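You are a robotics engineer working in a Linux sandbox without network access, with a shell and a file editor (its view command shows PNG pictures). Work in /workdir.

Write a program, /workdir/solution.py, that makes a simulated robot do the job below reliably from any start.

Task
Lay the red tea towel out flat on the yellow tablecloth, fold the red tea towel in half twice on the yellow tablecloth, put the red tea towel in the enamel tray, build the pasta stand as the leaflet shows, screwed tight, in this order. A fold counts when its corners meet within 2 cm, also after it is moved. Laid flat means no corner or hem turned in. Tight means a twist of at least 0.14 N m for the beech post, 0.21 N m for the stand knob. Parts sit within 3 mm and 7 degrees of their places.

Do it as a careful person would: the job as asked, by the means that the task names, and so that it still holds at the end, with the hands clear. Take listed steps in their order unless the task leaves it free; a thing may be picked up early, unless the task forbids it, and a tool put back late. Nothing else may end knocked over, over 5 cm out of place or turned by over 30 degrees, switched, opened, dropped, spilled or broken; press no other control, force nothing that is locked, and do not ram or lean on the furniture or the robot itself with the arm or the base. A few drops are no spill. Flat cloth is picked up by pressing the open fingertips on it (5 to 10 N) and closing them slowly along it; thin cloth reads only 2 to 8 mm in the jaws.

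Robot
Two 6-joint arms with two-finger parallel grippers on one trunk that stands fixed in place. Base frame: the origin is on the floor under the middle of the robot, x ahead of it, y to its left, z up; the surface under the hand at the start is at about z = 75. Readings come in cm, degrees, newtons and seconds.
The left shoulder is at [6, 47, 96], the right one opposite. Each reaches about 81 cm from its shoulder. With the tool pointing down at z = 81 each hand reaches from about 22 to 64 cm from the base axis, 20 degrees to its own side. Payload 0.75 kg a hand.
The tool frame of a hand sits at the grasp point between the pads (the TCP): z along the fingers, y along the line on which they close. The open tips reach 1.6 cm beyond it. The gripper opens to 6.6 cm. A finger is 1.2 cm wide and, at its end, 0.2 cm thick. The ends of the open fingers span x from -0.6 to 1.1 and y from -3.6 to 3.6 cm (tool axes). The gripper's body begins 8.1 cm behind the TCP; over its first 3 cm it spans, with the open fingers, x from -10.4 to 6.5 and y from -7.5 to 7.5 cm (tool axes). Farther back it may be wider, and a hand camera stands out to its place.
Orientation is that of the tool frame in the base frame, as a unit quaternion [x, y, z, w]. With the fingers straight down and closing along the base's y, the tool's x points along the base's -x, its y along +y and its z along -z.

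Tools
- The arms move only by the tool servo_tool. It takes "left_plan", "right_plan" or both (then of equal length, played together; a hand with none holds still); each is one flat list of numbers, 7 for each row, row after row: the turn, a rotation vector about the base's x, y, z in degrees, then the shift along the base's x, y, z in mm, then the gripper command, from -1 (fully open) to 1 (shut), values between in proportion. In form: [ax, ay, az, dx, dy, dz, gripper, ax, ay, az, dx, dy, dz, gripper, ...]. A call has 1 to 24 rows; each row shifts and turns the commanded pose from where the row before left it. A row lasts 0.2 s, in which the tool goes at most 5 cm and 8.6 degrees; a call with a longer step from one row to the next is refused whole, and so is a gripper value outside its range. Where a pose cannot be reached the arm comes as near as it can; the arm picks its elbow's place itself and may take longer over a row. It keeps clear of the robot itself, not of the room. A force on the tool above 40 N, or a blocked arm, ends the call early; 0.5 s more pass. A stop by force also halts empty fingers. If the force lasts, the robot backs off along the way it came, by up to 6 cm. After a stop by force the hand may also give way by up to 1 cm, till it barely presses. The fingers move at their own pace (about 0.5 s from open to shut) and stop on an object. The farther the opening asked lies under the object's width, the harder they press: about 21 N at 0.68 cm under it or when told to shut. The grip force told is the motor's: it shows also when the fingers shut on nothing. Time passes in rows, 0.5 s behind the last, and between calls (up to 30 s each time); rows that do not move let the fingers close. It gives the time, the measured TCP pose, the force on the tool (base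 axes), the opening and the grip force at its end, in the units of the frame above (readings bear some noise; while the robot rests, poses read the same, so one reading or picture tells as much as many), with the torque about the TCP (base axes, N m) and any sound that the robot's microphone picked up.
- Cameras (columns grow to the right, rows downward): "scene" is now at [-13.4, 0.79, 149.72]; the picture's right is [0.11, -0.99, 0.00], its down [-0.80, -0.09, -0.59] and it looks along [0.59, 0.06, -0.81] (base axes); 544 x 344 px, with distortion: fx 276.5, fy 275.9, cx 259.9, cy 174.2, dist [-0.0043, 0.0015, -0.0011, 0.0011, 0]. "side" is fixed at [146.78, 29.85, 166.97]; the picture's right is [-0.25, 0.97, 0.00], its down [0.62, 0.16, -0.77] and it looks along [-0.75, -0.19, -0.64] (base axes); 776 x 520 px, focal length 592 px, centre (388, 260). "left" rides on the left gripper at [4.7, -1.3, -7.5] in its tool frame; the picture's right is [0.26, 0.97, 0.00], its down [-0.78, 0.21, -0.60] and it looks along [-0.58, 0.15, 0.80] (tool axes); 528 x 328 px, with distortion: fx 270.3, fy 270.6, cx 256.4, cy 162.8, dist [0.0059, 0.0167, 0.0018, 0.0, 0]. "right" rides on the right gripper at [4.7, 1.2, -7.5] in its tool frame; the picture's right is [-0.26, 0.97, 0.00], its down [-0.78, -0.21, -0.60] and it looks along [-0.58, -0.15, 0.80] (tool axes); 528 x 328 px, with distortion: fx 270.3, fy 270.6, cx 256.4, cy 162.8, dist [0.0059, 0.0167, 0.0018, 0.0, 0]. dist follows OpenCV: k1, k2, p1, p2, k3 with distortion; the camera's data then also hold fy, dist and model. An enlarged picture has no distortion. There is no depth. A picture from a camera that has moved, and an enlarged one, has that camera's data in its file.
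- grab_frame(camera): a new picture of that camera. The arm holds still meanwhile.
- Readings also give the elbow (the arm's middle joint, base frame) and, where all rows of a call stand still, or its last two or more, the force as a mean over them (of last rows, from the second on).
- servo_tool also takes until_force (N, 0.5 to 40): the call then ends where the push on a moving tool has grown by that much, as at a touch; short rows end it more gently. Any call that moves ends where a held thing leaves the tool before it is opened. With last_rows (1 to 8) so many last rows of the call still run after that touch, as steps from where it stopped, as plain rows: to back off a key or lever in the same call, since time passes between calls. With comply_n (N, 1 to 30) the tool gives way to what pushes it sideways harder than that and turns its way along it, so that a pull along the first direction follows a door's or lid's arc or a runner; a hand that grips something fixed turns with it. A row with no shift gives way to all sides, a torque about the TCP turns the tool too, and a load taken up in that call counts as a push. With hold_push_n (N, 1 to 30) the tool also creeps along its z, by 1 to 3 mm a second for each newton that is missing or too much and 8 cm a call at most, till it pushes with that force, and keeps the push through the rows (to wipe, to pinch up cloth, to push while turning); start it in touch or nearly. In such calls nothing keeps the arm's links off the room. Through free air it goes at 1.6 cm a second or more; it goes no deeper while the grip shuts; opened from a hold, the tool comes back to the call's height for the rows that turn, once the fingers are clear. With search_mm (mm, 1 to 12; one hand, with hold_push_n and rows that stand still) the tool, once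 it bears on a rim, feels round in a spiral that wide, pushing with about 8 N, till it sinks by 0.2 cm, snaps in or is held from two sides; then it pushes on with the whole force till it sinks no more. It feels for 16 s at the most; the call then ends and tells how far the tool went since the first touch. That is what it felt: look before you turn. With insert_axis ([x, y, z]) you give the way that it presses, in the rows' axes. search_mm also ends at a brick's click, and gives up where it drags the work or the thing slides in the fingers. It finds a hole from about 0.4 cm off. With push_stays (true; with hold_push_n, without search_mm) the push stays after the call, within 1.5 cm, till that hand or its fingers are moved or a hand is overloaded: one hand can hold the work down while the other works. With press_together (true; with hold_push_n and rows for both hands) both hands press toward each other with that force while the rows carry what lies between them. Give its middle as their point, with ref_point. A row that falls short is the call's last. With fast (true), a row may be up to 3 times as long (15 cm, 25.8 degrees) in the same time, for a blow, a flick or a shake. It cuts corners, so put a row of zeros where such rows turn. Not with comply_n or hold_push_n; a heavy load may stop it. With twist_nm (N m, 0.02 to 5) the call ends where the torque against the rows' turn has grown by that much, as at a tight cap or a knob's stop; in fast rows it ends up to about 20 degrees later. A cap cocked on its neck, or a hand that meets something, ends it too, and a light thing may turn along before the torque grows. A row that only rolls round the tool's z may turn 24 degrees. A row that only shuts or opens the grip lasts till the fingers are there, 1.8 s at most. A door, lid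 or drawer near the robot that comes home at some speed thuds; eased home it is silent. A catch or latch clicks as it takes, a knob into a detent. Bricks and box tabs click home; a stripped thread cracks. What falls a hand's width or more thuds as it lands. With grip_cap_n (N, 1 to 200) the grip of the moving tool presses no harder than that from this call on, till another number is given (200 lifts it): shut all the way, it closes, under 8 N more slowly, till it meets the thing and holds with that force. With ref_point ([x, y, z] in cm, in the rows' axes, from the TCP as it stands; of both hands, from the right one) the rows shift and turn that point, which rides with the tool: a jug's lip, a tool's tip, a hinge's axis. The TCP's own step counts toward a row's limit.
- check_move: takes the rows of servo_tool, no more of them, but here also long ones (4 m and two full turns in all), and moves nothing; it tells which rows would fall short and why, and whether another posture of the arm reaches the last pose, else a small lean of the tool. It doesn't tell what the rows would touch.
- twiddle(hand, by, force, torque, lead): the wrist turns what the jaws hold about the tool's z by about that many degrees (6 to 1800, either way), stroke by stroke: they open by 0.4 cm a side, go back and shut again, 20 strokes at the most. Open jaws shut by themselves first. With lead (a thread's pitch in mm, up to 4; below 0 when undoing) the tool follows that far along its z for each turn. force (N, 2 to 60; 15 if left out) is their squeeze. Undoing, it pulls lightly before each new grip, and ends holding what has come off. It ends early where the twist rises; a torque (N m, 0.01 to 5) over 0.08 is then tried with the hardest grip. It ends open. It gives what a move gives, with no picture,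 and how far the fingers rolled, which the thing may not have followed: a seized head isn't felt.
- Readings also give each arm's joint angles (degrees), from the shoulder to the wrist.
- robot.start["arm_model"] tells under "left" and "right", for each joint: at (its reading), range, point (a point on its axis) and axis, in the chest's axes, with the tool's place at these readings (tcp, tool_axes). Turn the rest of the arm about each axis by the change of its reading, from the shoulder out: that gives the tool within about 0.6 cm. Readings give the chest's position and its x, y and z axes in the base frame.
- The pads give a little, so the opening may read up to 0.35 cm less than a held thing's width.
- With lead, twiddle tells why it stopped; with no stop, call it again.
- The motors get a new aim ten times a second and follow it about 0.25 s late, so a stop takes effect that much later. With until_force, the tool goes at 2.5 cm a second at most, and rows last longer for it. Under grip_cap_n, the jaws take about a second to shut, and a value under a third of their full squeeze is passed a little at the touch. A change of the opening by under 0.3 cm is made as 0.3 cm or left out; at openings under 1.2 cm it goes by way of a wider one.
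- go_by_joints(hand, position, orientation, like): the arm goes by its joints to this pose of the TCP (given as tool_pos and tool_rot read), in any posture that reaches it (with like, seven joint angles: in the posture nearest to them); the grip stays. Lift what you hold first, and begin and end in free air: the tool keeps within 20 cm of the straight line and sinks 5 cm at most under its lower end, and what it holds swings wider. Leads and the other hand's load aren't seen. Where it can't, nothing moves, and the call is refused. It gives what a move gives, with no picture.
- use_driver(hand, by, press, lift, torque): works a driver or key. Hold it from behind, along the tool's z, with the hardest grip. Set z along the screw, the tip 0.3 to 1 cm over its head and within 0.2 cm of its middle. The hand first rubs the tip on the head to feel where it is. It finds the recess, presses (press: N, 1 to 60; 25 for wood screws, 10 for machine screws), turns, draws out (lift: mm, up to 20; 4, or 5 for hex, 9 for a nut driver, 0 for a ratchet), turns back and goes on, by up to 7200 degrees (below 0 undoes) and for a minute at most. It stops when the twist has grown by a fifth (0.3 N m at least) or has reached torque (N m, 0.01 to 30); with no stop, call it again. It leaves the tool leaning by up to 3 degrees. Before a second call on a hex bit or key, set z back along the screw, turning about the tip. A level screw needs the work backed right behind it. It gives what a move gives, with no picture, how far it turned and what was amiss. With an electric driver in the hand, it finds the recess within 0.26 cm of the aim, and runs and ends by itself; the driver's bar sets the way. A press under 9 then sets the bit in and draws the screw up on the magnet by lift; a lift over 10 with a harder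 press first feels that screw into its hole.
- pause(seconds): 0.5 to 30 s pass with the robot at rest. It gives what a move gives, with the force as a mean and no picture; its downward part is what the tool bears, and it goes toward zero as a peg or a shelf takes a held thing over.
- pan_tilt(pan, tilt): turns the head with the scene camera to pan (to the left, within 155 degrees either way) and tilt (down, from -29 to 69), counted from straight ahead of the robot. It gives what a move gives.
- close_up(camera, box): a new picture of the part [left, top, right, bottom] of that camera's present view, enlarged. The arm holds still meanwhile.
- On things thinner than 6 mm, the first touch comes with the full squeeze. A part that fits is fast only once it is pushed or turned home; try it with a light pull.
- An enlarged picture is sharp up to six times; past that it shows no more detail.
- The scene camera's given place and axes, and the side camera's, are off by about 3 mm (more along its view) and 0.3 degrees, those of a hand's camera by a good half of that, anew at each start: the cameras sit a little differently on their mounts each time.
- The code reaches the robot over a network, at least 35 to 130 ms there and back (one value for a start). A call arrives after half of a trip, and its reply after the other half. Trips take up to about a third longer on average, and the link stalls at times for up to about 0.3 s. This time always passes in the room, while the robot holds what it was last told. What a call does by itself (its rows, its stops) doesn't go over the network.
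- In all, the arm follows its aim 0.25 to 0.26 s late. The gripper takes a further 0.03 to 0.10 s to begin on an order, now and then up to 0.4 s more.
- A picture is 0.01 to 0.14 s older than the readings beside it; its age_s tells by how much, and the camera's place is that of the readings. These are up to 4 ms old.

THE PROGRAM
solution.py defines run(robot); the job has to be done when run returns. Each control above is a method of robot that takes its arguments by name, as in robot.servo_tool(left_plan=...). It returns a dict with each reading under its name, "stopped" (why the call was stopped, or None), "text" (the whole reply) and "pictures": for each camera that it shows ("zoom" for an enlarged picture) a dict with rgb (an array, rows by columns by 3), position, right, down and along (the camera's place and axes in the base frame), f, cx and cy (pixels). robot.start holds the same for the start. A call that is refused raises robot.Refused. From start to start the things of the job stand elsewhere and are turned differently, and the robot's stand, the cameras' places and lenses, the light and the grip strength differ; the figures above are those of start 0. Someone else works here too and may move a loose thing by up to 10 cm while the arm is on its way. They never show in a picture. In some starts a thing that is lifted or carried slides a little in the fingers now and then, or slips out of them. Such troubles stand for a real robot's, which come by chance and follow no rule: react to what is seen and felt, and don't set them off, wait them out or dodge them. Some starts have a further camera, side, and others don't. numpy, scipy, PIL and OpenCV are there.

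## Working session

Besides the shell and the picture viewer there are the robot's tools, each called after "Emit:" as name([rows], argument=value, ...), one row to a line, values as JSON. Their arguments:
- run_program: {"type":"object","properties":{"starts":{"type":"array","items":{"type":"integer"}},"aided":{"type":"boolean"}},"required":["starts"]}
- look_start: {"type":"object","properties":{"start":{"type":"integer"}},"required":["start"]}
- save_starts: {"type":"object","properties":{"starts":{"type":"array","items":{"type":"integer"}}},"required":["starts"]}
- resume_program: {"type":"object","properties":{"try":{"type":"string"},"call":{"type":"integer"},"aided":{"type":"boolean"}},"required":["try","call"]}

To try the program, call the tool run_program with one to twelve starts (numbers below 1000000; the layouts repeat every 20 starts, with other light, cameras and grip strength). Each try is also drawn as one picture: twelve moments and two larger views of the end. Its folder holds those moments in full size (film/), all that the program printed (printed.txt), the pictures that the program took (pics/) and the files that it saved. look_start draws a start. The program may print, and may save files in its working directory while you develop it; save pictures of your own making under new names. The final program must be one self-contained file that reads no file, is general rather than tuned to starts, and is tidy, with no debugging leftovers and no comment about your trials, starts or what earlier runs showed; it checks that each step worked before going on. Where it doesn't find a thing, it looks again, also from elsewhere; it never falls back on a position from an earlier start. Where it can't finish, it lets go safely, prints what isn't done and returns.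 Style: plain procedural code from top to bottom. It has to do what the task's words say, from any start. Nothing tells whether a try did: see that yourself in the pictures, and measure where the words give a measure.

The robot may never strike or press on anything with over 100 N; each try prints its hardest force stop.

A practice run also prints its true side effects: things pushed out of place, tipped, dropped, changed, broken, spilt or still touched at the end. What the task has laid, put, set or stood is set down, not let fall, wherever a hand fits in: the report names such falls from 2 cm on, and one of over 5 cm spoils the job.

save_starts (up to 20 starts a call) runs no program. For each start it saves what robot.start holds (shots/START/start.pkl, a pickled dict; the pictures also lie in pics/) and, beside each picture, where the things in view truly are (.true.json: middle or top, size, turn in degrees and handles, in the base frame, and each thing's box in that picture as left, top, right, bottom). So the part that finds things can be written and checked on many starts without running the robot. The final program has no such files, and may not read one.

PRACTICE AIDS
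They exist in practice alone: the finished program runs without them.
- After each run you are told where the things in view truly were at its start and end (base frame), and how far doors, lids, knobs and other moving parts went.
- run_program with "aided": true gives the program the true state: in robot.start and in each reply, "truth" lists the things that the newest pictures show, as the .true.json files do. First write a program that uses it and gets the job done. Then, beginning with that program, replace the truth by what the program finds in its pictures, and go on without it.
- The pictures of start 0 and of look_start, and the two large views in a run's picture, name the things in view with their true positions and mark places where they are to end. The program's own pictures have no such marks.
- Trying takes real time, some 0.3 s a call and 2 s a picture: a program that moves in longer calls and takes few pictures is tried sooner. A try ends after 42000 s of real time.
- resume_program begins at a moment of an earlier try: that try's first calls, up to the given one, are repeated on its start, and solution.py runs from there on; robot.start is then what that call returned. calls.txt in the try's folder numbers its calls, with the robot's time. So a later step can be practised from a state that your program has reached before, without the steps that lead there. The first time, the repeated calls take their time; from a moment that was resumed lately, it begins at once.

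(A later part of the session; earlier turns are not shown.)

```bash
cd /workdir && python3 tmp/st.py 148 | cut -c1-200 | head -120; grep -H "STATE\|VARIANT" runs/148_start*/log.txt | cut -c6-170 | head -120
```

```text
         ex1       f1: left c1,c2 out c1,c2  ex2
148s120  1.45 3.6  0.2 0.6 -0.3  0.3 |  0.9 -0.1  0.1 -0.0 | -0.2  0.4 | o -0.1 -9.7 -9.4 l  0.3 -0.5  0.5 z0.7 W10.1 | o -2.6-11.3-13.4 l  1.3  0.3  1.4 z2.0 W13.6
148s122  1.45 4.2 -0.2 0.6 -0.6 -0.1 |  2.0  0.5 -0.4  0.7 | -0.0 -0.1 | o -0.8  0.4 -2.6 l  3.1  3.8  3.1 z0.7 W4.1 | o -1.1 -0.2 -4.0 l  2.1  2.6  3.0 z-0.2 W5.0 | o -1.3 -0.4 -2.9 l  2.1  2.6  2.6 
148s124  1.45 3.9  0.2 1.2 -0.6 -0.3 |  1.5  0.9  0.8 -0.6 | -0.6  0.2 | o -0.2  3.1 -0.1 l  2.5  2.2  1.5 z1.9 W3.8 | o -2.4  1.2 -2.3 l  2.9  3.5  1.9 z1.8 W4.2 | o -0.6  2.6  0.9 l  2.6  3.1  1.6 z
148s125  1.7 4.2  0.2 1.2 -1.4 -0.5 |  2.2  2.2  0.5 -0.3 | -2.1  3.7 | o -0.5 -9.1-13.9 l  3.5  3.9 -0.6 z2.2 W14.2 | o  2.4  2.1 -1.4 l -1.4 22.6 23.5 z0.4 W25.2
148s126  1.45 3.6 -0.2 1.2 -0.2  0.2 |  0.5  0.3  0.5 -0.4 |  0.0  0.0 | o -0.2  1.0 -0.7 l  1.0  0.3 -0.4 z0.6 W2.0 | o -0.5 -0.0 -2.0 l  1.4  1.0  0.8 z0.3 W2.2 | o -0.3  0.5 -0.8 l  1.4  0.9  0.9 z
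148s127  1.7 3.9 -0.2 1.2 -1.5 -0.4 |  2.7  1.7 -0.0 -0.3 | -0.1  0.2 | o -0.2 -2.3 -1.9 l  3.1  2.3  1.6 z1.3 W3.8 | o -0.2 -3.1 -3.6 l  3.2  2.4  2.1 z1.3 W4.4 | o  0.1 -1.8 -0.9 l  2.8  2.8  1.1 z1
148s129  1.7 3.6  0.2 0.6  0.2  0.2 |  0.1  0.7  0.3 -0.5 | -0.0  0.2 | o -0.1 -8.9 -9.6 l  0.0  1.4  2.1 z0.9 W9.9 | o -0.8 -0.1-13.3 l  0.2  1.2  1.4 z1.4 W13.5
148s140  1.45 3.9 -0.2 0.6 -0.2 -0.5 |  0.3  0.6  0.4 -0.1 |  0.2  0.1 | o -0.2  1.0 -1.3 l  0.0 -0.5 -0.3 z1.2 W2.4 | o -0.0  0.5 -2.7 l  0.1 -1.2  0.7 z0.8 W3.8 | o  0.1  0.5 -2.3 l  0.0 -1.2  0.3 z
148s141  1.7 4.2 -0.2 0.6 -1.3 -0.6 |  2.7  1.0 -0.8  0.6 | -1.0  2.9 |                                             |                                            
148_start120/log.txt:[108#57 136] VARIANT 1.45 3.6  0.2 0.6
148_start120/log.txt:[458#265 770] STATE in    o -2.6-11.3-13.4 l  1.2  0.2  1.4 z 3.3 2.0 W13.6
148_start121/log.txt:[106#56 128] VARIANT 1.7 3.9  0.2 0.6
148_start122/log.txt:[108#57 139] VARIANT 1.45 4.2 -0.2 0.6
148_start122/log.txt:[540#323 948] STATE in    o -1.1 -0.2 -4.0 l  2.2  2.6  3.0 z 0.3-0.2 W5.0
148_start122/log.txt:[553#331 967] STATE jog   o -1.2 -0.3 -3.5 l  2.2  2.7  2.9 z 0.3 0.6 W4.6
148_start122/log.txt:[564#341 990] STATE jog   o -1.2 -0.3 -3.2 l  2.1  2.6  2.7 z-0.1 0.5 W4.2
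148_start122/log.txt:[574#350 1016] STATE jog   o -1.3 -0.4 -2.9 l  2.1  2.7  2.7 z-0.3 0.4 W4.0
148_start123/log.txt:[107#57 119] VARIANT 1.7 3.6 -0.2 0.6
148_start124/log.txt:[108#57 140] VARIANT 1.45 3.9  0.2 1.2
148_start124/log.txt:[535#310 919] STATE in    o -2.4  1.2 -2.3 l  2.9  3.5  1.9 z 0.0 1.8 W4.2
148_start124/log.txt:[551#321 945] STATE jog   o -2.2  1.4 -1.6 l  2.7  3.3  1.7 z 0.0 1.9 W3.9
148_start124/log.txt:[561#327 960] STATE pat   o -2.1  1.4 -1.2 l  2.6  3.3  2.0 z 0.0 0.9 W3.6
148_start124/log.txt:[573#336 982] STATE jog   o -1.1  2.3 -0.7 l  2.7  3.3  1.9 z 0.0 2.2 W4.0
148_start124/log.txt:[583#342 1002] STATE pat   o -1.2  2.3  0.1 l  2.8  3.3  1.9 z 0.0 0.9 W4.0
148_start124/log.txt:[594#351 1022] STATE jog   o -0.5  2.8 -0.2 l  2.7  3.0  1.7 z 0.0 2.6 W4.1
148_start124/log.txt:[604#357 1038] STATE pat   o -0.6  2.6  0.9 l  2.7  3.1  1.6 z 0.0 1.0 W4.0
148_start125/log.txt:[111#57 134] VARIANT 1.7 4.2  0.2 1.2
148_start126/log.txt:[105#57 131] VARIANT 1.45 3.6 -0.2 1.2
148_start126/log.txt:[532#296 969] STATE in    o -0.5 -0.0 -2.0 l  1.3  1.0  0.8 z 0.1 0.3 W2.2
148_start126/log.txt:[551#308 997] STATE jog   o -0.4  0.3 -1.5 l  1.2  0.8  0.6 z 0.2 1.5 W2.2
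148_start126/log.txt:[561#314 1014] STATE pat   o -0.5  0.2 -1.4 l  1.3  0.8  0.8 z 0.1 0.7 W1.8
148_start126/log.txt:[571#323 1033] STATE jog   o -0.3  0.4 -0.8 l  1.3  0.8  0.9 z 0.0 0.4 W1.3
148_start127/log.txt:[109#57 138] VARIANT 1.7 3.9 -0.2 1.2
148_start127/log.txt:[612#359 1044] STATE in    o -0.2 -3.1 -3.6 l  3.1  2.4  2.0 z 1.9 1.3 W4.4
148_start127/log.txt:[626#368 1066] STATE jog   o  0.0 -2.9 -2.4 l  3.1  2.4  1.7 z 2.0 1.4 W4.3
148_start127/log.txt:[636#374 1084] STATE pat   o -0.1 -3.0 -2.5 l  3.1  2.4  1.8 z 2.0 1.1 W4.3
148_start127/log.txt:[649#383 1105] STATE jog   o  0.0 -2.5 -1.3 l  3.2  2.8  1.2 z 1.8 1.6 W4.2
148_start127/log.txt:[659#389 1121] STATE pat   o -0.2 -2.2 -1.6 l  3.1  3.0  1.4 z 1.7 1.3 W4.0
148_start127/log.txt:[672#399 1147] STATE jog   o  0.2 -2.0 -0.8 l  2.9  2.8  1.1 z 1.7 1.5 W3.8
148_start127/log.txt:[683#405 1163] STATE pat   o  0.1 -1.8 -0.9 l  2.9  2.9  1.2 z 1.7 1.4 W3.8
148_start128/log.txt:[108#57 140] VARIANT 1.45 4.2  0.2 0.6
148_start129/log.txt:[111#57 131] VARIANT 1.7 3.6  0.2 0.6
148_start129/log.txt:[482#272 854] STATE in    o -0.8 -0.1-13.4 l  0.2  1.2  1.4 z 0.3 1.4 W13.5
148_start140/log.txt:[114#57 136] VARIANT 1.45 3.9 -0.2 0.6
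148_start140/log.txt:[585#320 1047] STATE in    o -0.0  0.5 -2.7 l  0.1 -1.3  0.6 z 0.6 0.8 W3.8
148_start140/log.txt:[600#328 1069] STATE jog   o  0.1  0.5 -2.5 l  0.0 -1.3  0.4 z 0.6 1.1 W3.5
148_start140/log.txt:[610#334 1087] STATE pat   o  0.1  0.5 -2.5 l  0.1 -1.2  0.5 z 0.6 1.0 W3.5
148_start140/log.txt:[621#342 1104] STATE jog   o  0.1  0.5 -2.4 l  0.0 -1.3  0.3 z 0.6 1.1 W3.4
148_start140/log.txt:[632#348 1118] STATE pat   o  0.1  0.5 -2.4 l  0.0 -1.2  0.4 z 0.6 1.0 W3.4
148_start140/log.txt:[646#359 1143] STATE jog   o  0.1  0.5 -2.2 l  0.0 -1.2  0.2 z 0.6 1.1 W3.1
148_start140/log.txt:[657#365 1162] STATE pat   o  0.1  0.5 -2.3 l  0.0 -1.3  0.3 z 0.6 1.1 W3.3
148_start141/log.txt:[110#57 133] VARIANT 1.7 4.2 -0.2 0.6
```

```bash
cd /workdir && cat src/core.py src/main.py
```

```text
import cv2
import numpy as np
from scipy import fft
from scipy.optimize import least_squares
from scipy.spatial import ConvexHull
from scipy.spatial.transform import Rotation

# Lengths are in cm and angles in degrees, in the base frame as the scene camera sees it.
HANDS = ("left", "right")
JOINTS = [0, 1, 3, 4, 5, 6]
UP = np.array([0.0, 0.0, 1.0])
ORIGIN = np.zeros(3)
LEVEL = np.eye(3)
TABLE = 75.0
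OPEN = 6.6
TIP = 1.6
REACH = 59.5  # from the shoulder to the wrist
PLAY = np.array([0.13, 1.05, 0.36, 0.1, 0.14, 0.12])  # how far each joint trails its aim by friction
SAG = np.array([0, 1.0, 0, 0, 0, 0])  # how far each joint hangs under its aim
STIFFNESS = np.array([3.0, 10.0, 10.0, 0.7, 2.0, 0.7])  # of the joints, in N cm per square degree

S = {}  # what is known of the robot and the things


class Failed(Exception):
    """A step could not be done."""


def need(done, what):
    if not done:
        raise Failed(what)


def attempt(step, *args, tries=3):
    """Does a step, and begins it again if it fails."""
    for _ in range(tries - 1):
        try:
            return step(*args)
        except Failed as problem:
            print(f"Trying again: {problem}.")
            log('AGAIN', problem)
    return step(*args)


# ---------------------------------------------------------------- geometry

def vec(*a):
    return np.array(a, float)


def unit(v):
    v = np.asarray(v, float)
    return v / (np.linalg.norm(v, axis=-1, keepdims=True) + 1e-12)


def norm(v):
    return float(np.linalg.norm(v))


def rot(v):
    """Rotation matrix of a rotation vector."""
    return cv2.Rodrigues(np.radians(np.asarray(v, float)))[0]


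def rotvec(R):
    return Rotation.from_matrix(R).as_rotvec(degrees=True)


def turn_onto(a, b):
    """The smallest rotation that takes the direction a to b."""
    normal = np.cross(unit(a), unit(b))
    return rot(unit(normal) * angle(a, b))


def angle(a, b):
    return float(np.degrees(np.arccos(np.clip(unit(a) @ unit(b), -1, 1))))


def heading(yaw):
    return vec(np.cos(np.radians(yaw)), np.sin(np.radians(yaw)), 0)


def bearing(v):
    return float(np.degrees(np.arctan2(v[1], v[0])))


def wrap(a, period=360):
    return (a + period / 2) % period - period / 2


def at_height(p, z):
    return vec(p[0], p[1], z)


def apart(a, b):
    """Level distance."""
    return float(np.hypot(a[0] - b[0], a[1] - b[1]))


def tool(yaw, lean=0.0):
    """Fingers down, the hand camera looking toward yaw, the fingers leaning that way by lean."""
    return rot(yaw * UP) @ rot((0, -lean, 0)) @ np.diag([-1.0, 1.0, -1.0])


# ---------------------------------------------------------------- arm model

def forward(hand, q):
    """Tool position, tool axes and Jacobian at the joint angles q, as the motors tell them."""
    m = S["model"][hand]
    R, t = LEVEL, ORIGIN
    axes, points = [], []
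    for a, c, d in zip(m["axis"], m["point"], q - m["at"]):
        axes.append(R @ a)
        points.append(R @ c + t)
        turn = rot(a * d)
        R, t = R @ turn, t + R @ (c - turn @ c)
    p, axes = R @ m["tcp"] + t, np.array(axes)
    return p, R @ m["axes"], np.vstack([np.radians(np.cross(axes, p - np.array(points))).T, axes.T])


def actual(hand, q, errors=None):
    """The same for the real arm: errors holds its joint offsets, its base's shift and tilt, and its sag."""
    e = S["errors"][hand] if errors is None else errors
    upper, fore, wrist = np.sin(np.radians([q[1] + 11, q[1] + q[2], q[1] + q[2] + q[4]]))
    p, R, J = forward(hand, q + e[:6] + vec(0, e[11] * (upper + fore - 1.4) / 2, e[12] * (fore - 1), 0, e[13] * wrist, 0))
    tilt, pivot = rot((e[9], e[10], 0)), S["model"][hand]["point"][1]
    return tilt @ (p - pivot) + pivot + e[6:9], tilt @ R, J


def shoulder(hand):
    return S["model"][hand]["point"][1] + S["errors"][hand][6:9]


def inverse(hand, p, R, q, model=actual, stiff=0.3):
    """Joint angles near q for a tool pose, and whether they reach it."""
    low, high = S["model"][hand]["range"].T
    weight = vec(1, 1, 1, stiff, stiff, stiff)
    q = np.array(q, float)
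    for _ in range(40):
        p0, R0, J = model(hand, q)
        e = np.r_[p - p0, rotvec(R @ R0.T)] * weight
        if norm(e) < 0.002:
            break
        J = J * weight[:, None]
        step = np.linalg.solve(J.T @ J + 1e-4 * np.eye(6), J.T @ e)
        q = np.clip(q + step * min(1, 20 / (abs(step).max() + 1e-9)), low + 3, high - 3)
    return q, norm(e) < 0.05


def posture(hand, p, R):
    """Joint angles with the elbow up and the wrist bent down for a tool pose, or None."""
    m = S["model"][hand]
    way = bearing(p - 20 * R[:, 2] - shoulder(hand))
    base = m["at"][0] + wrap(way - bearing(m["point"][4] - m["point"][1])) * np.sign(m["axis"][0][2])
    seeds = [vec(base, 25, 70, 0, 70, roll) for roll in range(-150, 151, 30)]
    q, reached = inverse(hand, p, R, min(seeds, key=lambda s: norm(rotvec(forward(hand, s)[1] @ R.T))))
    return q if reached and q[2] > 24 and q[4] > 12 and abs(q[3]) < 110 else None


def setup(robot):
    start = robot.start
    S.clear()
    S.update(robot=robot, model={}, errors={}, mount={}, lens={}, q={}, slack={}, grip={}, opening={}, force={}, sights={}, held={},
             built=[], filled=[], strays=set())
    origin, axes = vec(*start["chest position"]), np.array(start["chest axes"], float).T
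    for hand in HANDS:
        m = start["arm_model"][hand]
        S["model"][hand] = dict(
            at=vec(*m["at"])[JOINTS], range=np.array(m["range"])[JOINTS],
            point=np.array(m["point"])[JOINTS] @ axes.T + origin, axis=unit(np.array(m["axis"])[JOINTS] @ axes.T),
            tcp=axes @ m["tcp"] + origin, axes=Rotation.from_matrix(axes @ np.array(m["tool_axes"]).T).as_matrix())
        S["errors"][hand], S["slack"][hand], S["sights"][hand] = np.zeros(14), np.zeros(6), []
        S["grip"][hand] = start[hand + "_opening"]
    note(start)
    S["aim"] = {hand: forward(hand, S["q"][hand])[1] for hand in HANDS}


def note(reply):
    """Keeps the readings of a reply; the joint angles are sharpened by the finer tool readings."""
    for hand in HANDS:
        if hand + "_tool_pos" in reply:
            q = vec(*reply[hand + "_joint angles"])[JOINTS]
            p, R, J = forward(hand, q)
            e = np.r_[reply[hand + "_tool_pos"] - p, rotvec(Rotation.from_quat(reply[hand + "_tool_rot"]).as_matrix() @ R.T)]
            weight = vec(5, 5, 5, 1, 1, 1)
            J = J * weight[:, None]
            S["q"][hand] = q + np.linalg.solve(J.T @ J + np.eye(6), J.T @ (e * weight))
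            S["opening"][hand] = reply[hand + "_opening"]
            S["force"][hand] = vec(*reply.get(hand + "_mean force", reply[hand + "_contact_force"]))
            S["reply"] = reply
    return reply


def track(reply, args):
    """Follows how the tools are told to stand; a stop sets the aim of both arms to where they are."""
    for hand in HANDS:
        for turn in np.reshape(args.get(hand + "_plan", []), (-1, 7))[:, :3]:
            S["aim"][hand] = rot(turn) @ S["aim"][hand]
        if reply.get("stopped"):
            S["aim"][hand], S["slack"][hand] = forward(hand, S["q"][hand])[1], np.zeros(6)
    return reply


def call(name, **args):
    try:
        return track(note(getattr(S["robot"], name)(**args)), args)
    except S["robot"].Refused as problem:
        raise Failed(f"the robot refused a call ({problem})") from problem


def pose(hand):
    return actual(hand, S["q"][hand])[:2]


# ---------------------------------------------------------------- moving

def row(a, b, opening, share=1.0):
    """A row of servo_tool that goes that share of the way from the aim a to the aim b."""
    turn, shift = rotvec(b[1] @ a[1].T), 10 * (b[0] - a[0])
    return [float(v) for v in (*turn * share, *shift * share, np.clip(1 - 2 * opening / OPEN, -1, 1))]


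def still(openings):
    """Rows in which only the fingers move."""
    return sum((row((ORIGIN, LEVEL), (ORIGIN, LEVEL), opening) for opening in openings), [])


def go_to(hand, q):
    """Takes the arm to these joint angles by its joints; after this it is known exactly how the tool is aimed."""
    p, R, _ = forward(hand, q - SAG)
    call("go_by_joints", hand=hand, position=p.tolist(), orientation=Rotation.from_matrix(R).as_quat().tolist(), like=np.insert(q, 2, 0).tolist())
    S["aim"][hand], S["slack"][hand] = R, np.zeros(6)


def follow(ways, openings=None, rest=1, free=True, **options):
    """Takes the arms along ways, {hand: [joint angles, ...]}, in step, leading each joint by its friction.

    With free false, what an arm falls short of its way is remembered as the push that it keeps up.
    """
    S["grip"].update(openings or {})
    targets, runs, plans, size = {}, {}, {hand: [] for hand in ways}, 3 if options.get("fast") else 1
    for hand, way in ways.items():
        q, slack, run = S["q"][hand], S["slack"][hand], np.zeros(6)
        targets[hand] = [q + slack]
        for k, step in enumerate(way):
            slack = np.clip(np.clip(slack, -PLAY, PLAY) + PLAY * (step - q) / 0.03, -PLAY, PLAY)
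            targets[hand] += [q + slack] * (k == 0) + [step + slack]
            q, run = step, run * (run * (step - q) >= 0) + step - q
        runs[hand] = run
    aims = {hand: [forward(hand, q) for q in qs] for hand, qs in targets.items()}
    if all(abs(qs[1] - qs[0]).max() < 0.5 for qs in targets.values()):
        aims = {hand: poses[:1] + poses[2:] for hand, poses in aims.items()}
    for k in range(1, min(map(len, aims.values()))):
        whole = [row(poses[k - 1], poses[k], 0) for poses in aims.values()]
        n = int(max(max(norm(r[:3]) / 8.4, norm(r[3:6]) / 49) for r in whole) / size) + 1
        for hand, poses in aims.items():
            plans[hand] += row(poses[k - 1], poses[k], S["grip"][hand], 1 / n) * n
    plans = {hand + "_plan": rows + still([S["grip"][hand]] * rest) for hand, rows in plans.items()}
    for first in range(0, min(map(len, plans.values())), 24 * 7):
        reply = call("servo_tool", **{name: rows[first:first + 24 * 7] for name, rows in plans.items()}, **options)
        if reply["stopped"]:
            break
    for hand, run in runs.items():
        slack = targets[hand][-1] - S["q"][hand]
        followed = (abs(run) > 0.7) | ((S["q"][hand] - ways[hand][-1] + run) * np.sign(run) > 0.1) & (abs(run) > 0.03)
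        if not reply["stopped"]:
            S["slack"][hand] = np.where(followed, PLAY * np.sign(run), np.clip(slack, -PLAY, PLAY)) if free else slack
        if S["q"][hand][2] < 17:  # a straight elbow might go on to bend the wrong way
            log('STRAIGHT', hand, S["q"][hand], ways[hand][-1])
            go_to(hand, ways[hand][-1] + max(32 - ways[hand][-1][2], 0) * vec(0, -0.5, 1, 0, -0.5, 0))
    return reply


def lines(paths, step=3.0):
    """Joint angles along straight lines from where the tools are through their poses, {hand: [(p, R), ...]}, in step."""
    paths = {hand: [pose(hand), *poses] for hand, poses in paths.items()}
    ways = {hand: [S["q"][hand]] for hand in paths}
    for leg in range(1, min(map(len, paths.values()))):
        legs = {hand: (*path[leg - 1], path[leg][0] - path[leg - 1][0], rotvec(path[leg][1] @ path[leg - 1][1].T)) for hand, path in paths.items()}
        n = int(max(max(norm(by) / step, norm(turn) / min(max(7.5, 1.6 * step), 4 * step)) for _, _, by, turn in legs.values())) + 1
        for hand, (p, R, by, turn) in legs.items():
            for k in range(1, n + 1):
                q, reached = inverse(hand, p + by * k / n, rot(turn * k / n) @ R, ways[hand][-1])
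                if not reached and norm(actual(hand, q)[0] - p - by * k / n) > 0.7:
                    raise Failed(f"the {hand} arm does not reach {np.round(p + by).tolist()}")
                ways[hand].append(q)
    return {hand: way[1:] for hand, way in ways.items()}


def carry(paths, step=2.5, least=0.08, **options):
    """Takes what the hands hold along their paths, and tells whether they still hold it."""
    ways = lines(paths, step)
    for _ in range(4):
        stopped = follow(ways, **options)["stopped"]
        if not stopped or min(S["opening"][hand] for hand in ways) < least:
            break
        done = int(np.argmin(sum(np.linalg.norm(np.array(way) - S["q"][hand], axis=1) for hand, way in ways.items())))
        ways = {hand: way[min(done + 1, len(way) - 1):] for hand, way in ways.items()}
    return min(S["opening"][hand] for hand in ways) >= least


def straight(hand, poses, step=3.0):
    return lines({hand: poses}, step)[hand]


def move(hand, p, R=None, step=3.0, opening=None, **options):
    R = pose(hand)[1] if R is None else R
    return follow({hand: straight(hand, [(np.array(p, float), R)], step)}, None if opening is None else {hand: opening}, **options)


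def shift(hand, by, **options):
    return move(hand, pose(hand)[0] + by, **options)


def drawn_in(hand, p, R, spare=1.0):
    """The point p, drawn level toward the shoulder as far as it takes to reach it."""
    arm = p - 20 * R[:, 2] - shoulder(hand)
    room = np.sqrt((REACH - spare) ** 2 - arm[2] ** 2)
    return p - at_height(arm, 0) * max(0, 1 - room / apart(arm, ORIGIN))


def column(hand, q, height, step):
    """Joint angles that take the tool straight up from where it is at q to height."""
    p, R, _ = actual(hand, q)
    way = [q]
    for z in np.linspace(p[2], height, int(max(height - p[2], 0) / step + 0.9) + 1)[1:]:
        way.append(inverse(hand, drawn_in(hand, at_height(p, z), R), R, way[-1])[0])
    return way


def route(hand, p, R, height, step):
    """Joint angles that take the tool up to height, across by the joints, and down to the pose."""
    goal = posture(hand, np.array(p, float), R)
    if goal is None:
        raise Failed(f"the {hand} arm does not reach {np.round(p).tolist()}")
    way, down = column(hand, S["q"][hand], height, step), column(hand, goal, height, step)[::-1]
    q0, a, b = way[-1], actual(hand, way[-1])[0], actual(hand, down[0])[0]
    n = int(max(1.2 * norm(b - a) / step, abs(down[0] - q0).max() / (2 * step))) + 1
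    for k in range(1, n + 1):
        q = q0 + (down[0] - q0) * k / n
        here, axes, _ = actual(hand, q)
        way.append(inverse(hand, at_height(here, max(here[2], a[2] + (b[2] - a[2]) * k / n)), axes, q)[0])
    return way[1:] + down[1:]


def together(ways, openings=None, **options):
    """Follows ways of unequal length."""
    n = max(map(len, ways.values()))
    return follow({hand: way + way[-1:] * (n - len(way)) for hand, way in ways.items()}, openings, **options)


def travel(goals, height=0.0, step=4.5, opening=None, **options):
    """Takes the tools through free air, at height or above, to their poses, {hand: (p, R)}."""
    openings = None if opening is None else dict.fromkeys(goals, opening)
    reply = together({hand: route(hand, p, R, height, step) for hand, (p, R) in goals.items()}, openings, **options)
    need(not reply["stopped"], "an arm was stopped on its way")


def rise(hands, height, step=4.0, **options):
    return together({hand: column(hand, S["q"][hand], height, step) for hand in hands}, **options)


def settle(hand, p, R, within=0.06, point=ORIGIN, tries=6, along=ORIGIN):
    """Brings the tool, and most exactly its point (tool axes), to the pose against the joints' friction; errors along matter less."""
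    scale = LEVEL - 0.75 * np.outer(along, along)
    for _ in range(tries):
        here, axes, J = actual(hand, S["q"][hand])
        off, turned = p + R @ point - here - axes @ point, rotvec(R @ axes.T)
        if norm(scale @ off) < within and norm(turned) < 0.6 + 3 * within:
            return True
        if norm(off) > 0.8 or norm(turned) > 2:
            move(hand, p, R, step=0.8)
            continue
        J = np.vstack([scale @ (J[:3] + np.radians(np.cross(J[3:].T, axes @ point)).T), 0.06 * J[3:]])
        wanted, best = np.r_[scale @ off, 0.06 * turned], None
        for choice in range(1, 64):
            used = np.array([choice >> j & 1 for j in range(6)], bool)
            step = np.zeros(6)
            step[used] = np.linalg.lstsq(J[:, used], wanted, rcond=None)[0]
            doubt = 0.04 + np.maximum(0.14 - abs(step), 0) + 0.08 * abs(np.sign(step) * PLAY - S["slack"][hand])
            cost = norm(J @ step - wanted) ** 2 + norm(doubt * used * np.linalg.norm(J, axis=0)) ** 2
            if best is None or cost < best[0]:
                best = cost, step
        follow({hand: [S["q"][hand] + best[1]]})
    return False


def reach(goals, within=0.4, step=3.0, **options):
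    """Moves straight to the poses, {hand: (p, R)}, and moves on if the soft joints leave a tool short of its pose."""
    for _ in range(3):
        reply = follow(lines({hand: [goal] for hand, goal in goals.items()}, step), **options)
        goals = {hand: goal for hand, goal in goals.items() if norm(pose(hand)[0] - goal[0]) > within}
        if reply["stopped"] or not goals:
            break
    return reply


def pushed(hand, way):
    """Notes that the joints are loaded by a push of the tool along way."""
    torque = actual(hand, S["q"][hand])[2][:3].T @ unit(way)
    S["slack"][hand] = PLAY * np.clip(torque / 0.1, -1, 1)


def bias(hand, push):
    """Takes the lead out of the joints and sets their aims so that the tool pushes with that force where it is."""
    q = S["q"][hand]
    aim = q + actual(hand, q)[2][:3].T @ push / STIFFNESS
    rows = row(forward(hand, q + S["slack"][hand]), forward(hand, aim), S["grip"][hand])
    if not call("servo_tool", **{hand + "_plan": rows})["stopped"]:
        S["slack"][hand] = aim - S["q"][hand]


def grip(hand, opening, **options):
    """Moves only the fingers, and returns the opening that they reach."""
    S["grip"][hand] = opening
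    call("servo_tool", **{hand + "_plan": still([opening] * 2)}, **options)
    return S["opening"][hand]


# ---------------------------------------------------------------- the job

def get_ready():
    """Finds the stand's parts, and learns from looking at them where each arm truly is."""
    mount_cameras(S["robot"].start)
    survey()
    for hand in HANDS:
        calibrate(hand, VIEWS[hand])
        log(hand, S['errors'][hand])
        park(hand)
    checkpoint('cal')


def give_up():
    """Sets down what the hands hold, and takes them clear."""
    for hand in HANDS:
        try:
            if S["grip"][hand] < S["opening"][hand] - 0.08 and tips(hand)[2] > TABLE + 2:
                shift(hand, (TABLE + 2 - tips(hand)[2]) * UP, until_force=12)
            let_go(hand, width=OPEN)
            park(hand, height=min(pose(hand)[0][2] + 6, TABLE + 40))
        except Failed as problem:
            print(f"The {hand} hand stays where it is: {problem}.")


def run(robot):
    setup(robot)
    steps = {get_ready: "finding the things", tidy_towel: "laying the towel flat, folding it twice and putting it in the tray", build_stand: "building the pasta stand"}
    for step, what in list(steps.items()):
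        try:
            step()
            del steps[step]
        except Failed as problem:
            log('FAILED', problem); checkpoint('failed')
            print(f"Gave up {what}, because {problem}.")
            give_up()
        if get_ready in steps:
            break
    print(f"Not done: {'; '.join(steps.values())}." if steps else "The folded towel is in the tray and the pasta stand is built.")
```

```bash
cd /workdir && sed -n 1,380p src/towel.py
```

```text
# ---------------------------------------------------------------- handling the towel

FINGERTIP = vec(0.35, 0, TIP)
INSET = 1.6  # how far from its ends an edge is held
BITE = {1: 4.7, 2: 3.9}
LEAD = {1: 0.0, 2: 0.4}
SPARE = {1: vec(0.85, 1.45), 2: vec(0.2, 0.2)}
ASKEW = -6
SQUEEZE = 8  # N; a harder grip snags the cloth


def fingertips(hand, point, height, yaw, tilt=None):
    """The tool pose with the fingertips at that height over point, closing across yaw; the fingers lean only as far as the reach asks.

    With a tilt, the hand is tipped away from the robot by that, or by as much as keeps it clear of the robot.
    """
    point = at_height(point, TABLE + height)
    out = bearing(point - shoulder(hand))
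    toward = out + wrap(yaw - out, 180) * (height < 1 or tilt is not None)
    least = 3 * max(height - 38, 0) - 3 * max(21 - apart(point, shoulder(hand)), 0) * (1 < height < 15 and tilt is None)
    tipped = LEVEL if tilt is None else rot((0, np.clip(6 * (26.3 - point[0]), tilt, 32), 0))
    for lean in range(32 if hand == "right" and height < 1 else int(least), 84, 2):
        R = tipped @ rot(lean * heading(toward - 90)) @ tool(yaw)
        if norm(point - R @ (FINGERTIP + 20 * UP) - shoulder(hand)) < REACH - np.clip(1.7 - height / 12, 1, 1.5):
            break
    return point - R @ FINGERTIP, R


def tips(hand):
    p, R = pose(hand)
    return p + R @ FINGERTIP


def yaw_of(hand):
    return bearing(pose(hand)[1][:, 1]) - 90


def on_table(x, y):
    """A place on the tablecloth, counted from the table's edge and from the board with the stand's parts."""
    return vec(S["edge"] + x, S["board"] + y, TABLE)


def approach(goals, opening):
    """Brings the hands to a little above their poses, and makes sure that the towel still lies as last seen."""
    travel({hand: (p - 0.7 * at_height(R[:, 2], 0) + 4 * UP, R) for hand, (p, R) in goals.items()}, TABLE + 8, opening=opening)
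    need(not vacated(S["towel"]), "the towel has been moved")


def descend(goals):
    """Lowers the fingertips to their poses 0.7 cm over the towel; leaning fingers slide forward as they press, and stay back by that."""
    reach({hand: (p - 0.7 * at_height(R[:, 2], 0), R) for hand, (p, R) in goals.items()}, 0.4, 2.0)


def hover(goals):
    approach(goals, 0)
    descend(goals)


def bear(plans, push, **options):
    """Plays rows, {hand: rows}, while the fingertips keep up a push on the cloth."""
    stopped = call("servo_tool", **{hand + "_plan": rows for hand, rows in plans.items()}, hold_push_n=push, insert_axis=[0, 0, -1], **options)["stopped"]
    hs('bear')
    for hand in plans:
        pushed(hand, -UP)
    return not stopped


def press(slopes, push):
    """Presses the open fingertips on the cloth, and turns each hand till its closing line has its slope, {hand: degrees}."""
    for k in range(4):
        lines = {hand: pose(hand)[1][:, 1] for hand in slopes}
        turns = {hand: turn_onto(y, unit(at_height(y, 0)) + np.radians(slopes[hand]) * UP) for hand, y in lines.items()}
        if k and all(norm(rotvec(turns[hand])) < 0.4 and S["force"][hand][2] > 0.7 * push for hand in slopes):
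            break
        bear({hand: row((ORIGIN, LEVEL), (ORIGIN, turn), S["grip"][hand], 8 / max(norm(rotvec(turn)), 8)) + still([S["grip"][hand]] * (2 if k else 4))
              for hand, turn in turns.items()}, push, push_stays=True)


def close_along(drifts, push, gentle, lead):
    """Shuts the pressed fingers slowly, those of the gentle hands with less force; each hand goes along by its drift for each cm that they shut."""
    for _ in range(3):
        start = max(S["opening"][hand] for hand in drifts)
        openings = [start, *np.arange(start - 0.55, 1.2, -0.55), 0]
        plans = {hand: [row((ORIGIN, LEVEL), ((a - max(b, 0.6) + 2 * lead * (a == start)) * drift, LEVEL), max(b, 1.25 * (hand in gentle)))
                        for a, b in zip(openings, openings[1:])] for hand, drift in drifts.items()}
        if bear({hand: sum(rows, []) + [0.0] * 6 + rows[-1][6:] for hand, rows in plans.items()}, push):
            break
    if gentle:
        bear({hand: still([0] * 3) for hand in gentle}, 1.5, grip_cap_n=SQUEEZE)
    S["grip"].update(dict.fromkeys(drifts, 0))


def unjam(hands, most=0.45):
    """Cloth that stands crosswise keeps the jaws from gripping; it falls in line when they open a little and shut again."""
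    for _ in range(2):
        jammed = [hand for hand in hands if S["opening"][hand] > most + angle(pose(hand)[1][:, 2], -UP) / 120]
        if jammed:
            bear({hand: still([2.2, 0]) for hand in jammed}, 5)


def closing_along(way, point, hand):
    """The yaw at which a hand's jaws close along a way at that point."""
    return bearing(way) + (90 if angle(way, heading(bearing(point - shoulder(hand)) - 60)) < 130 else -90)


def edge_off(hand, point, inward):
    """How much farther inward than point the hand's own camera shows the towel's edge."""
    shown = places(np.argwhere(table_map(look(hand))["towel"])) - point
    along = (shown @ inward)[(abs(shown @ np.cross(UP, inward)) < 0.8) & (abs(shown @ inward) < 2.5)]
    off = np.percentile(along, 3) - 0.15 if len(along) > 25 else 0.0
    log('edge off', hand, off, len(along))
    return off * (abs(off) < 1.6)


def gather(edges, layers=1, gentle=(), bite=5.4, lead=0.0, exact=False):
    """Takes the cloth by its edge, {hand: (point, the way inward)}: one finger pins it that far in, and the other sweeps the edge up to that."""
    goals, slopes, gap = {}, {}, min(OPEN - bite, 1.3)
    for hand, (point, inward) in edges.items():
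        goals[hand] = fingertips(hand, point + (bite - gap) / 2 * inward, 0.7, closing_along(inward, point, max(edges)))
        slopes[hand] = max(0.8 * layers - 0.3, 0) * np.sign(goals[hand][1][:, 1] @ inward)
    approach(goals, bite + gap)
    descend({hand: (p + (exact and edge_off(hand, *edges[hand])) * edges[hand][1], R) for hand, (p, R) in goals.items()})
    press(slopes, 7)
    hs("pressed"); peek(layers == 2)
    close_along({hand: inward / 2 for hand, (_, inward) in edges.items()}, 7, gentle, lead)
    need(min(S["opening"][hand] for hand in edges) > 0.15, "a hand did not get hold of the towel")


def rub(points, yaw, tilt=None):
    """Takes the pressed fingertips to their points, {hand: point}."""
    goals = {hand: fingertips(hand, point, 0.7, yaw, tilt) for hand, point in points.items()}
    follow(lines({hand: [(p + (tips(hand)[2] - TABLE - 0.7) * UP, R)] for hand, (p, R) in goals.items()}, 0.9),
           rest=0, hold_push_n=4, insert_axis=[0, 0, -1], push_stays=True)
    for hand in points:
        pushed(hand, -UP)


def stroke(path, turn=0.0):
    """The left hand presses its shut fingertips on the towel and slides it along the path, turning with it."""
    yaws = bearing(path[0] - shoulder("left")) + turn * np.linspace(-0.5, 0.5, len(path))
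    hover({"left": fingertips("left", path[0], 0.7, yaws[0])})
    bear({"left": still([0] * 5)}, 4, push_stays=True)
    for point, yaw in [*zip(path[1:], yaws[1:]), (path[-1], yaws[-1])]:
        if apart(point, tips("left")) > 0.7:
            rub({"left": point}, yaw)
            hs('stroked')
    rise(["left"], TABLE + 5, rest=0)


def let_go(*hands, width=5.0):
    S["grip"].update(dict.fromkeys(hands, width))
    call("servo_tool", **{hand + "_plan": still([width]) for hand in hands}, grip_cap_n=200)


def aside(*hands):
    """Takes hands just out of the scene camera's view of the towel."""
    spots = dict(left=(vec(25, 13, -3), tool(25)), right=(vec(20, 35, -3), tool(70)))
    goals = {hand: (shoulder(hand) + p, R) for hand, (p, R) in spots.items() if hand in hands and norm(shoulder(hand) + p - pose(hand)[0]) > 3}
    if goals:
        travel(goals, TABLE + 9, 4.7)


def let_down():
    """Sets down on the table what the hands may still hold of the towel, and takes them aside."""
    heights = {hand: tips(hand)[2] - TABLE for hand in HANDS if S["grip"][hand] == 0 and S["opening"][hand] > 0.08}
    if max(heights.values(), default=0) > 4.5:
        aside(*(hand for hand in HANDS if hand not in heights))
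        by = (on_table(8, 11) - tips(max(heights))) * (max(heights.values()) > 12)
        carry({hand: [fingertips(hand, tips(hand) + by, h, yaw_of(hand)) for h in (height, 3)] for hand, height in heights.items()}, 3)
    if heights:
        let_go(*heights)
    aside(*HANDS)


def see_table():
    return look("scene", box_corners((20, 68), (4, 62), (TABLE,)))


def vacated(outline):
    """Whether bare tablecloth now shows within the outline of a thing."""
    bare = table_map(see_table(), outline[0, 2])["bare"]
    within = cv2.erode(filled(cells(outline), bare).astype(np.uint8), disc(0.6))
    log('vacated', within[bare].sum() * CELL ** 2)
    return within[bare].sum() * CELL ** 2 > 12


def towel_in(pic):
    """The towel's outline and middle, its corners counter-clockwise from the near right one, and the most that is missing of their tips."""
    shown = table_map(pic)["towel"].astype(np.uint8)
    outline = S["towel"] = places(largest(shown))
    need(len(outline) > 100, "the towel is not to be seen")
    corners = places(four_corners(cells(outline)))
    corners, cut = sharp_corners(outline, np.roll(corners, -np.argmin(corners[:, 0] + corners[:, 1]), 0))
    middle = places(cv2.minMaxLoc(cv2.distanceTransform(shown, cv2.DIST_L2, 3))[3][::-1])
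    tw('seen', corners)
    return dict(pic=pic, outline=outline, middle=middle, corners=corners, cut=cut)


def see_towel():
    let_down()
    return towel_in(see_table())


def see_tray():
    let_down()
    tray = tray_in(see_table())
    if not tray:
        park()
        tray = tray_in(look("scene", box_corners((20, 75), (25, 76), (TABLE,))))
    log('tray', tray)
    need(tray, "the tray is not to be seen")
    return tray


def area_in(outline):
    return cv2.contourArea(outline[:, :2].astype(np.float32))


def same_place(tray, other, within):
    return apart(tray[0], other[0]) < within and abs(wrap(tray[1] - other[1], 180)) < 5 * within


def move_tray(goal):
    """Slides the tray by its wall to the goal, turning it where it is farthest from the board, and notes where it first stood."""
    tray = see_tray()
    if not same_place(tray, goal, 2):
        middle, yaw = min(tray, goal, key=lambda at: at[0][1])
        clear = vec(middle[0], 0.3 * middle[1] + 0.7 * max(tray[0][1], goal[0][1]), TABLE), yaw
        steps = zip(*([*np.linspace(a, b, 5), *np.linspace(b, c, 5)[1:]] for a, b, c in zip(tray, clear, goal)))
        (p, R), *path = [(at_height(middle + heading(yaw + 90) * TRAY[1] / 2, TABLE + RIM + 0.3), tool(yaw)) for middle, yaw in steps]
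        travel({"left": (p + 4 * UP, R)}, TABLE + 10, opening=3.4)
        need(not vacated(rectangle(tray[0] + RIM * UP, tray[1], TRAY)), "the tray has been moved")
        reach({"left": (p, R)}, step=1.5)
        S.setdefault("home", tray)
        grip("left", 0)
        carry({"left": path}, 1.2)
        let_go("left", width=3)
        need(same_place(see_tray(), goal, 2), "the tray did not come along")


def both(steps, step=2.5, exact=False, tilt=None, **options):
    """Both hands carry the towel; each step gives the places of the right and the left fingertips."""
    paths = {hand: [fingertips(hand, pair[k], pair[k][2] - TABLE, bearing(pair[1] - pair[0]) + S["twist"][hand], tilt) for pair in steps]
             for k, hand in enumerate(("right", "left"))}
    need(carry(paths, step, **options), "the towel slipped from a hand")
    for _ in range(2 * exact):
        hs('  exact?')
        paths = {hand: path[-1:] for hand, path in paths.items() if norm(pose(hand)[0] - path[-1][0]) > 0.4}
        need(not paths or carry(paths, 1.0), "the towel slipped from a hand")


def both_tips():
    return np.array([tips("right"), tips("left")])


def raised(pair, x, height):
    """Two places on the table, moved ahead by x and lifted to height; either may differ between the two."""
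    return np.c_[pair[:, 0] + x, pair[:, 1], np.zeros(2) + TABLE + height]


def take_edge(towel, inset):
    """Both hands gather the near edge and lift it; the left end may be rolled in, and is taken gently, that far from its side."""
    corners = towel["corners"]
    v = unit(corners[3] - corners[0])
    u = np.cross(v, UP)
    ahead, beside = (towel["outline"] - corners[0]) @ u, (towel["outline"] - corners[0]) @ v
    right = corners[0] + (INSET + beside[(abs(ahead - 5.4) < 1) & (beside < 4)].max(initial=0)) * v
    gather(dict(right=(right, u), left=(corners[3] - inset * v, u)), 1, ["left"])
    unjam(["right"])
    hs('pinched')
    S["twist"] = {hand: wrap(yaw_of(hand) - bearing(tips("left") - tips("right"))) for hand in HANDS}
    held, back = both_tips(), min(both_tips()[:, 0].min() - S["edge"] - 0.5, 7)
    both([raised(held, -0.5, 1.5)], 1.2, rest=0)
    both([raised(held, -back / 2, 4.5), raised(held, -back, 6)], 1.2, True)


def level_pair(x, y, span):
    return np.array([on_table(x, y), on_table(x, y + span)])


def spread(most):
    """Moves the left hand away from the right one till both feel the pull of the edge between them; returns the span at which it is just taut."""
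    way, felt, pull = unit(at_height(tips("left") - tips("right"), 0)), [], np.zeros(2)
    while apart(tips("left"), tips("right")) < most and (pull < (2, 1.2)).any():
        need(not shift("left", 1.0 * way)["stopped"] and min(S["opening"].values()) > 0.08, "the towel slipped from a hand")
        felt.append(vec(S["force"]["right"] @ way, -S["force"]["left"] @ way))
        pull = felt[-1] - np.median(felt[:-1] or felt, 0)
        hs('spread')
    return apart(tips("left"), tips("right")) - max(pull.min(), 0) / 8 + 0.1


# ---------------------------------------------------------------- laying flat and folding

FLING = ((10, 0.8, 37.5), (20, 1.6, 37.5), (25, 2, 37.2), (25, 2, 34.5), (22, 2, 27), (18, 2, 20), (13, 2, 14), (9, 2, 9), (5, 1.5, 5.5), (1.5, 1.5, 4), (-2, 1.5, 3.8))
TURN = ((27.4, 28), (33.5, 25.3), (37.3, 21), (37.5, 16))


def is_flat(towel):
    short = np.tile(TOWEL, 2) - sides_of(towel["corners"])
    log('flat?', short, towel["cut"], area_in(towel["outline"]) / np.prod(TOWEL))
    return towel["cut"] < 1.2 and short.max() < 2.2 and area_in(towel["outline"]) > 0.9 * np.prod(TOWEL)


def lies_along(towel):
    """Whether the towel lies at about its full length, with a short edge toward the robot."""
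    corners = towel["corners"]
    return (sides_of(corners) > (29.5, 0, 25, 11)).all() and abs(bearing(corners[1] - corners[0])) < 45


def tip_of(towel, way):
    """The point of the towel that lies farthest that way, and the way inward from it."""
    outline = towel["outline"]
    tip = outline[np.argmax(outline @ way)]
    return tip, unit(outline[abs(np.linalg.norm(outline - tip, axis=1) - 5) < 1].mean(0) - tip)


def draw_out(by):
    """Lifts the towel by what the left hand holds and lays it down trailing, that far off its usual place; returns the tip that hung lowest."""
    held, yaw, start = tips("left"), yaw_of("left"), on_table(-1.5, 8) + by
    up = [(held, 3, yaw), (0.7 * held + 0.3 * start, 25, yaw), (0.2 * held + 0.8 * start, 46, 90), (start, 46, 90)]
    for way in (up, [(start + run * heading(8), 46 - 0.9 * run, 100) for run in (23, 47)]):
        need(carry({"left": [fingertips("left", *at) for at in way]}, rest=4), "the towel slipped from the hand")
    hs('rope')
    return tip_of(towel_in(see_table()), heading(190))


def take_diagonal(towel):
    """Gets two opposite corners out of a heap: what hangs lowest is a corner, and what hangs lowest from a corner is the opposite one."""
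    way, by, goal = heading(np.random.uniform(-60, 20)), ORIGIN, on_table(4, 2)
    gather(dict(left=(towel["middle"] - 2.4 * way, way)), 0, HANDS, 5.7)
    for k in range(7):
        tip, inward = draw_out(by)
        if k == 0 or apart(tip, tips("left")) < 36 + 4 * (S["opening"]["left"] > 0.33):
            gather(dict(left=tip_of(see_towel(), heading(190 + 35 * (-1) ** k))), 1, HANDS)
            by = ORIGIN
        elif apart(tip, goal) > 3:
            by = by + goal - tip
        else:
            return gather(dict(right=(tip, heading(np.clip(bearing(inward), -10, 12)))), 1, HANDS)
    raise Failed("no corner of the towel came free")


def take_corners(towel):
    """Lays the towel down from its diagonal, which shows its other corners, and takes the one next to the right hand's."""
    take_diagonal(towel)
    hs('pinched')
    S["twist"] = dict.fromkeys(HANDS, 0)
    ways = dict(right=((tips("right"), 4), (on_table(6, 4), 26), (on_table(4.5, 2.5), 31)), left=((on_table(41, 14), 8), (on_table(36, 20), 26), (on_table(24, 34), 31)))
    need(carry({hand: [fingertips(hand, *at, 95) for at in way] for hand, way in ways.items()}), "the towel slipped from a hand")
    both([raised(level_pair(4.5, 2.5, 39), 0, 31)], rest=5)
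    sv('diag')
    both([raised(level_pair(4.5, 2.5, span), x, height) for span, x, height in ((39, 0, 25), (39, 9, 14), (33, 17, 6))])
    let_go("left")
    aside("left")
    gather(dict(left=tip_of(towel_in(see_table()), heading(215))), 1, HANDS)
    hs('pinched')
    need(carry({"left": [fingertips("left", tips("left") + vec(4, 3, 0), 8, 100)]}), "the towel slipped from the hand")


def fling_out():
    """Hangs the towel by the edge that the hands hold and swings it out onto the tablecloth, so that this edge falls over the table's."""
    pair = level_pair(3.7, 3, min(apart(*both_tips()) - 0.5, 19))
    both([raised(pair, 8, 14), raised(pair, 8, 28), raised(pair, 0, 37.5)], 3.5)
    pair[1] = pair[0] + vec(-1, spread(TOWEL[1] - 3.5), 0)
    both([raised(pair, 0, 37.5)], 1.5)
    call("pause", seconds=1.0)
    hs('hang'); tw('hang', None, 0)
    both([raised(pair + vec(0, y, 0), x, height) for x, y, height in FLING], 14.5, fast=True)
    let_go(*HANDS)
    attempt(draw_up, TOWEL[0])


def draw_on(corners, by):
    """Draws the towel away from the robot by the middle of its far edge."""
    start = corners[1:3].mean(0) - 1.5 * np.cross(unit(corners[2] - corners[1]), UP)
    stroke([start, start + np.clip(by, 2, 12) * heading(0)])
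```

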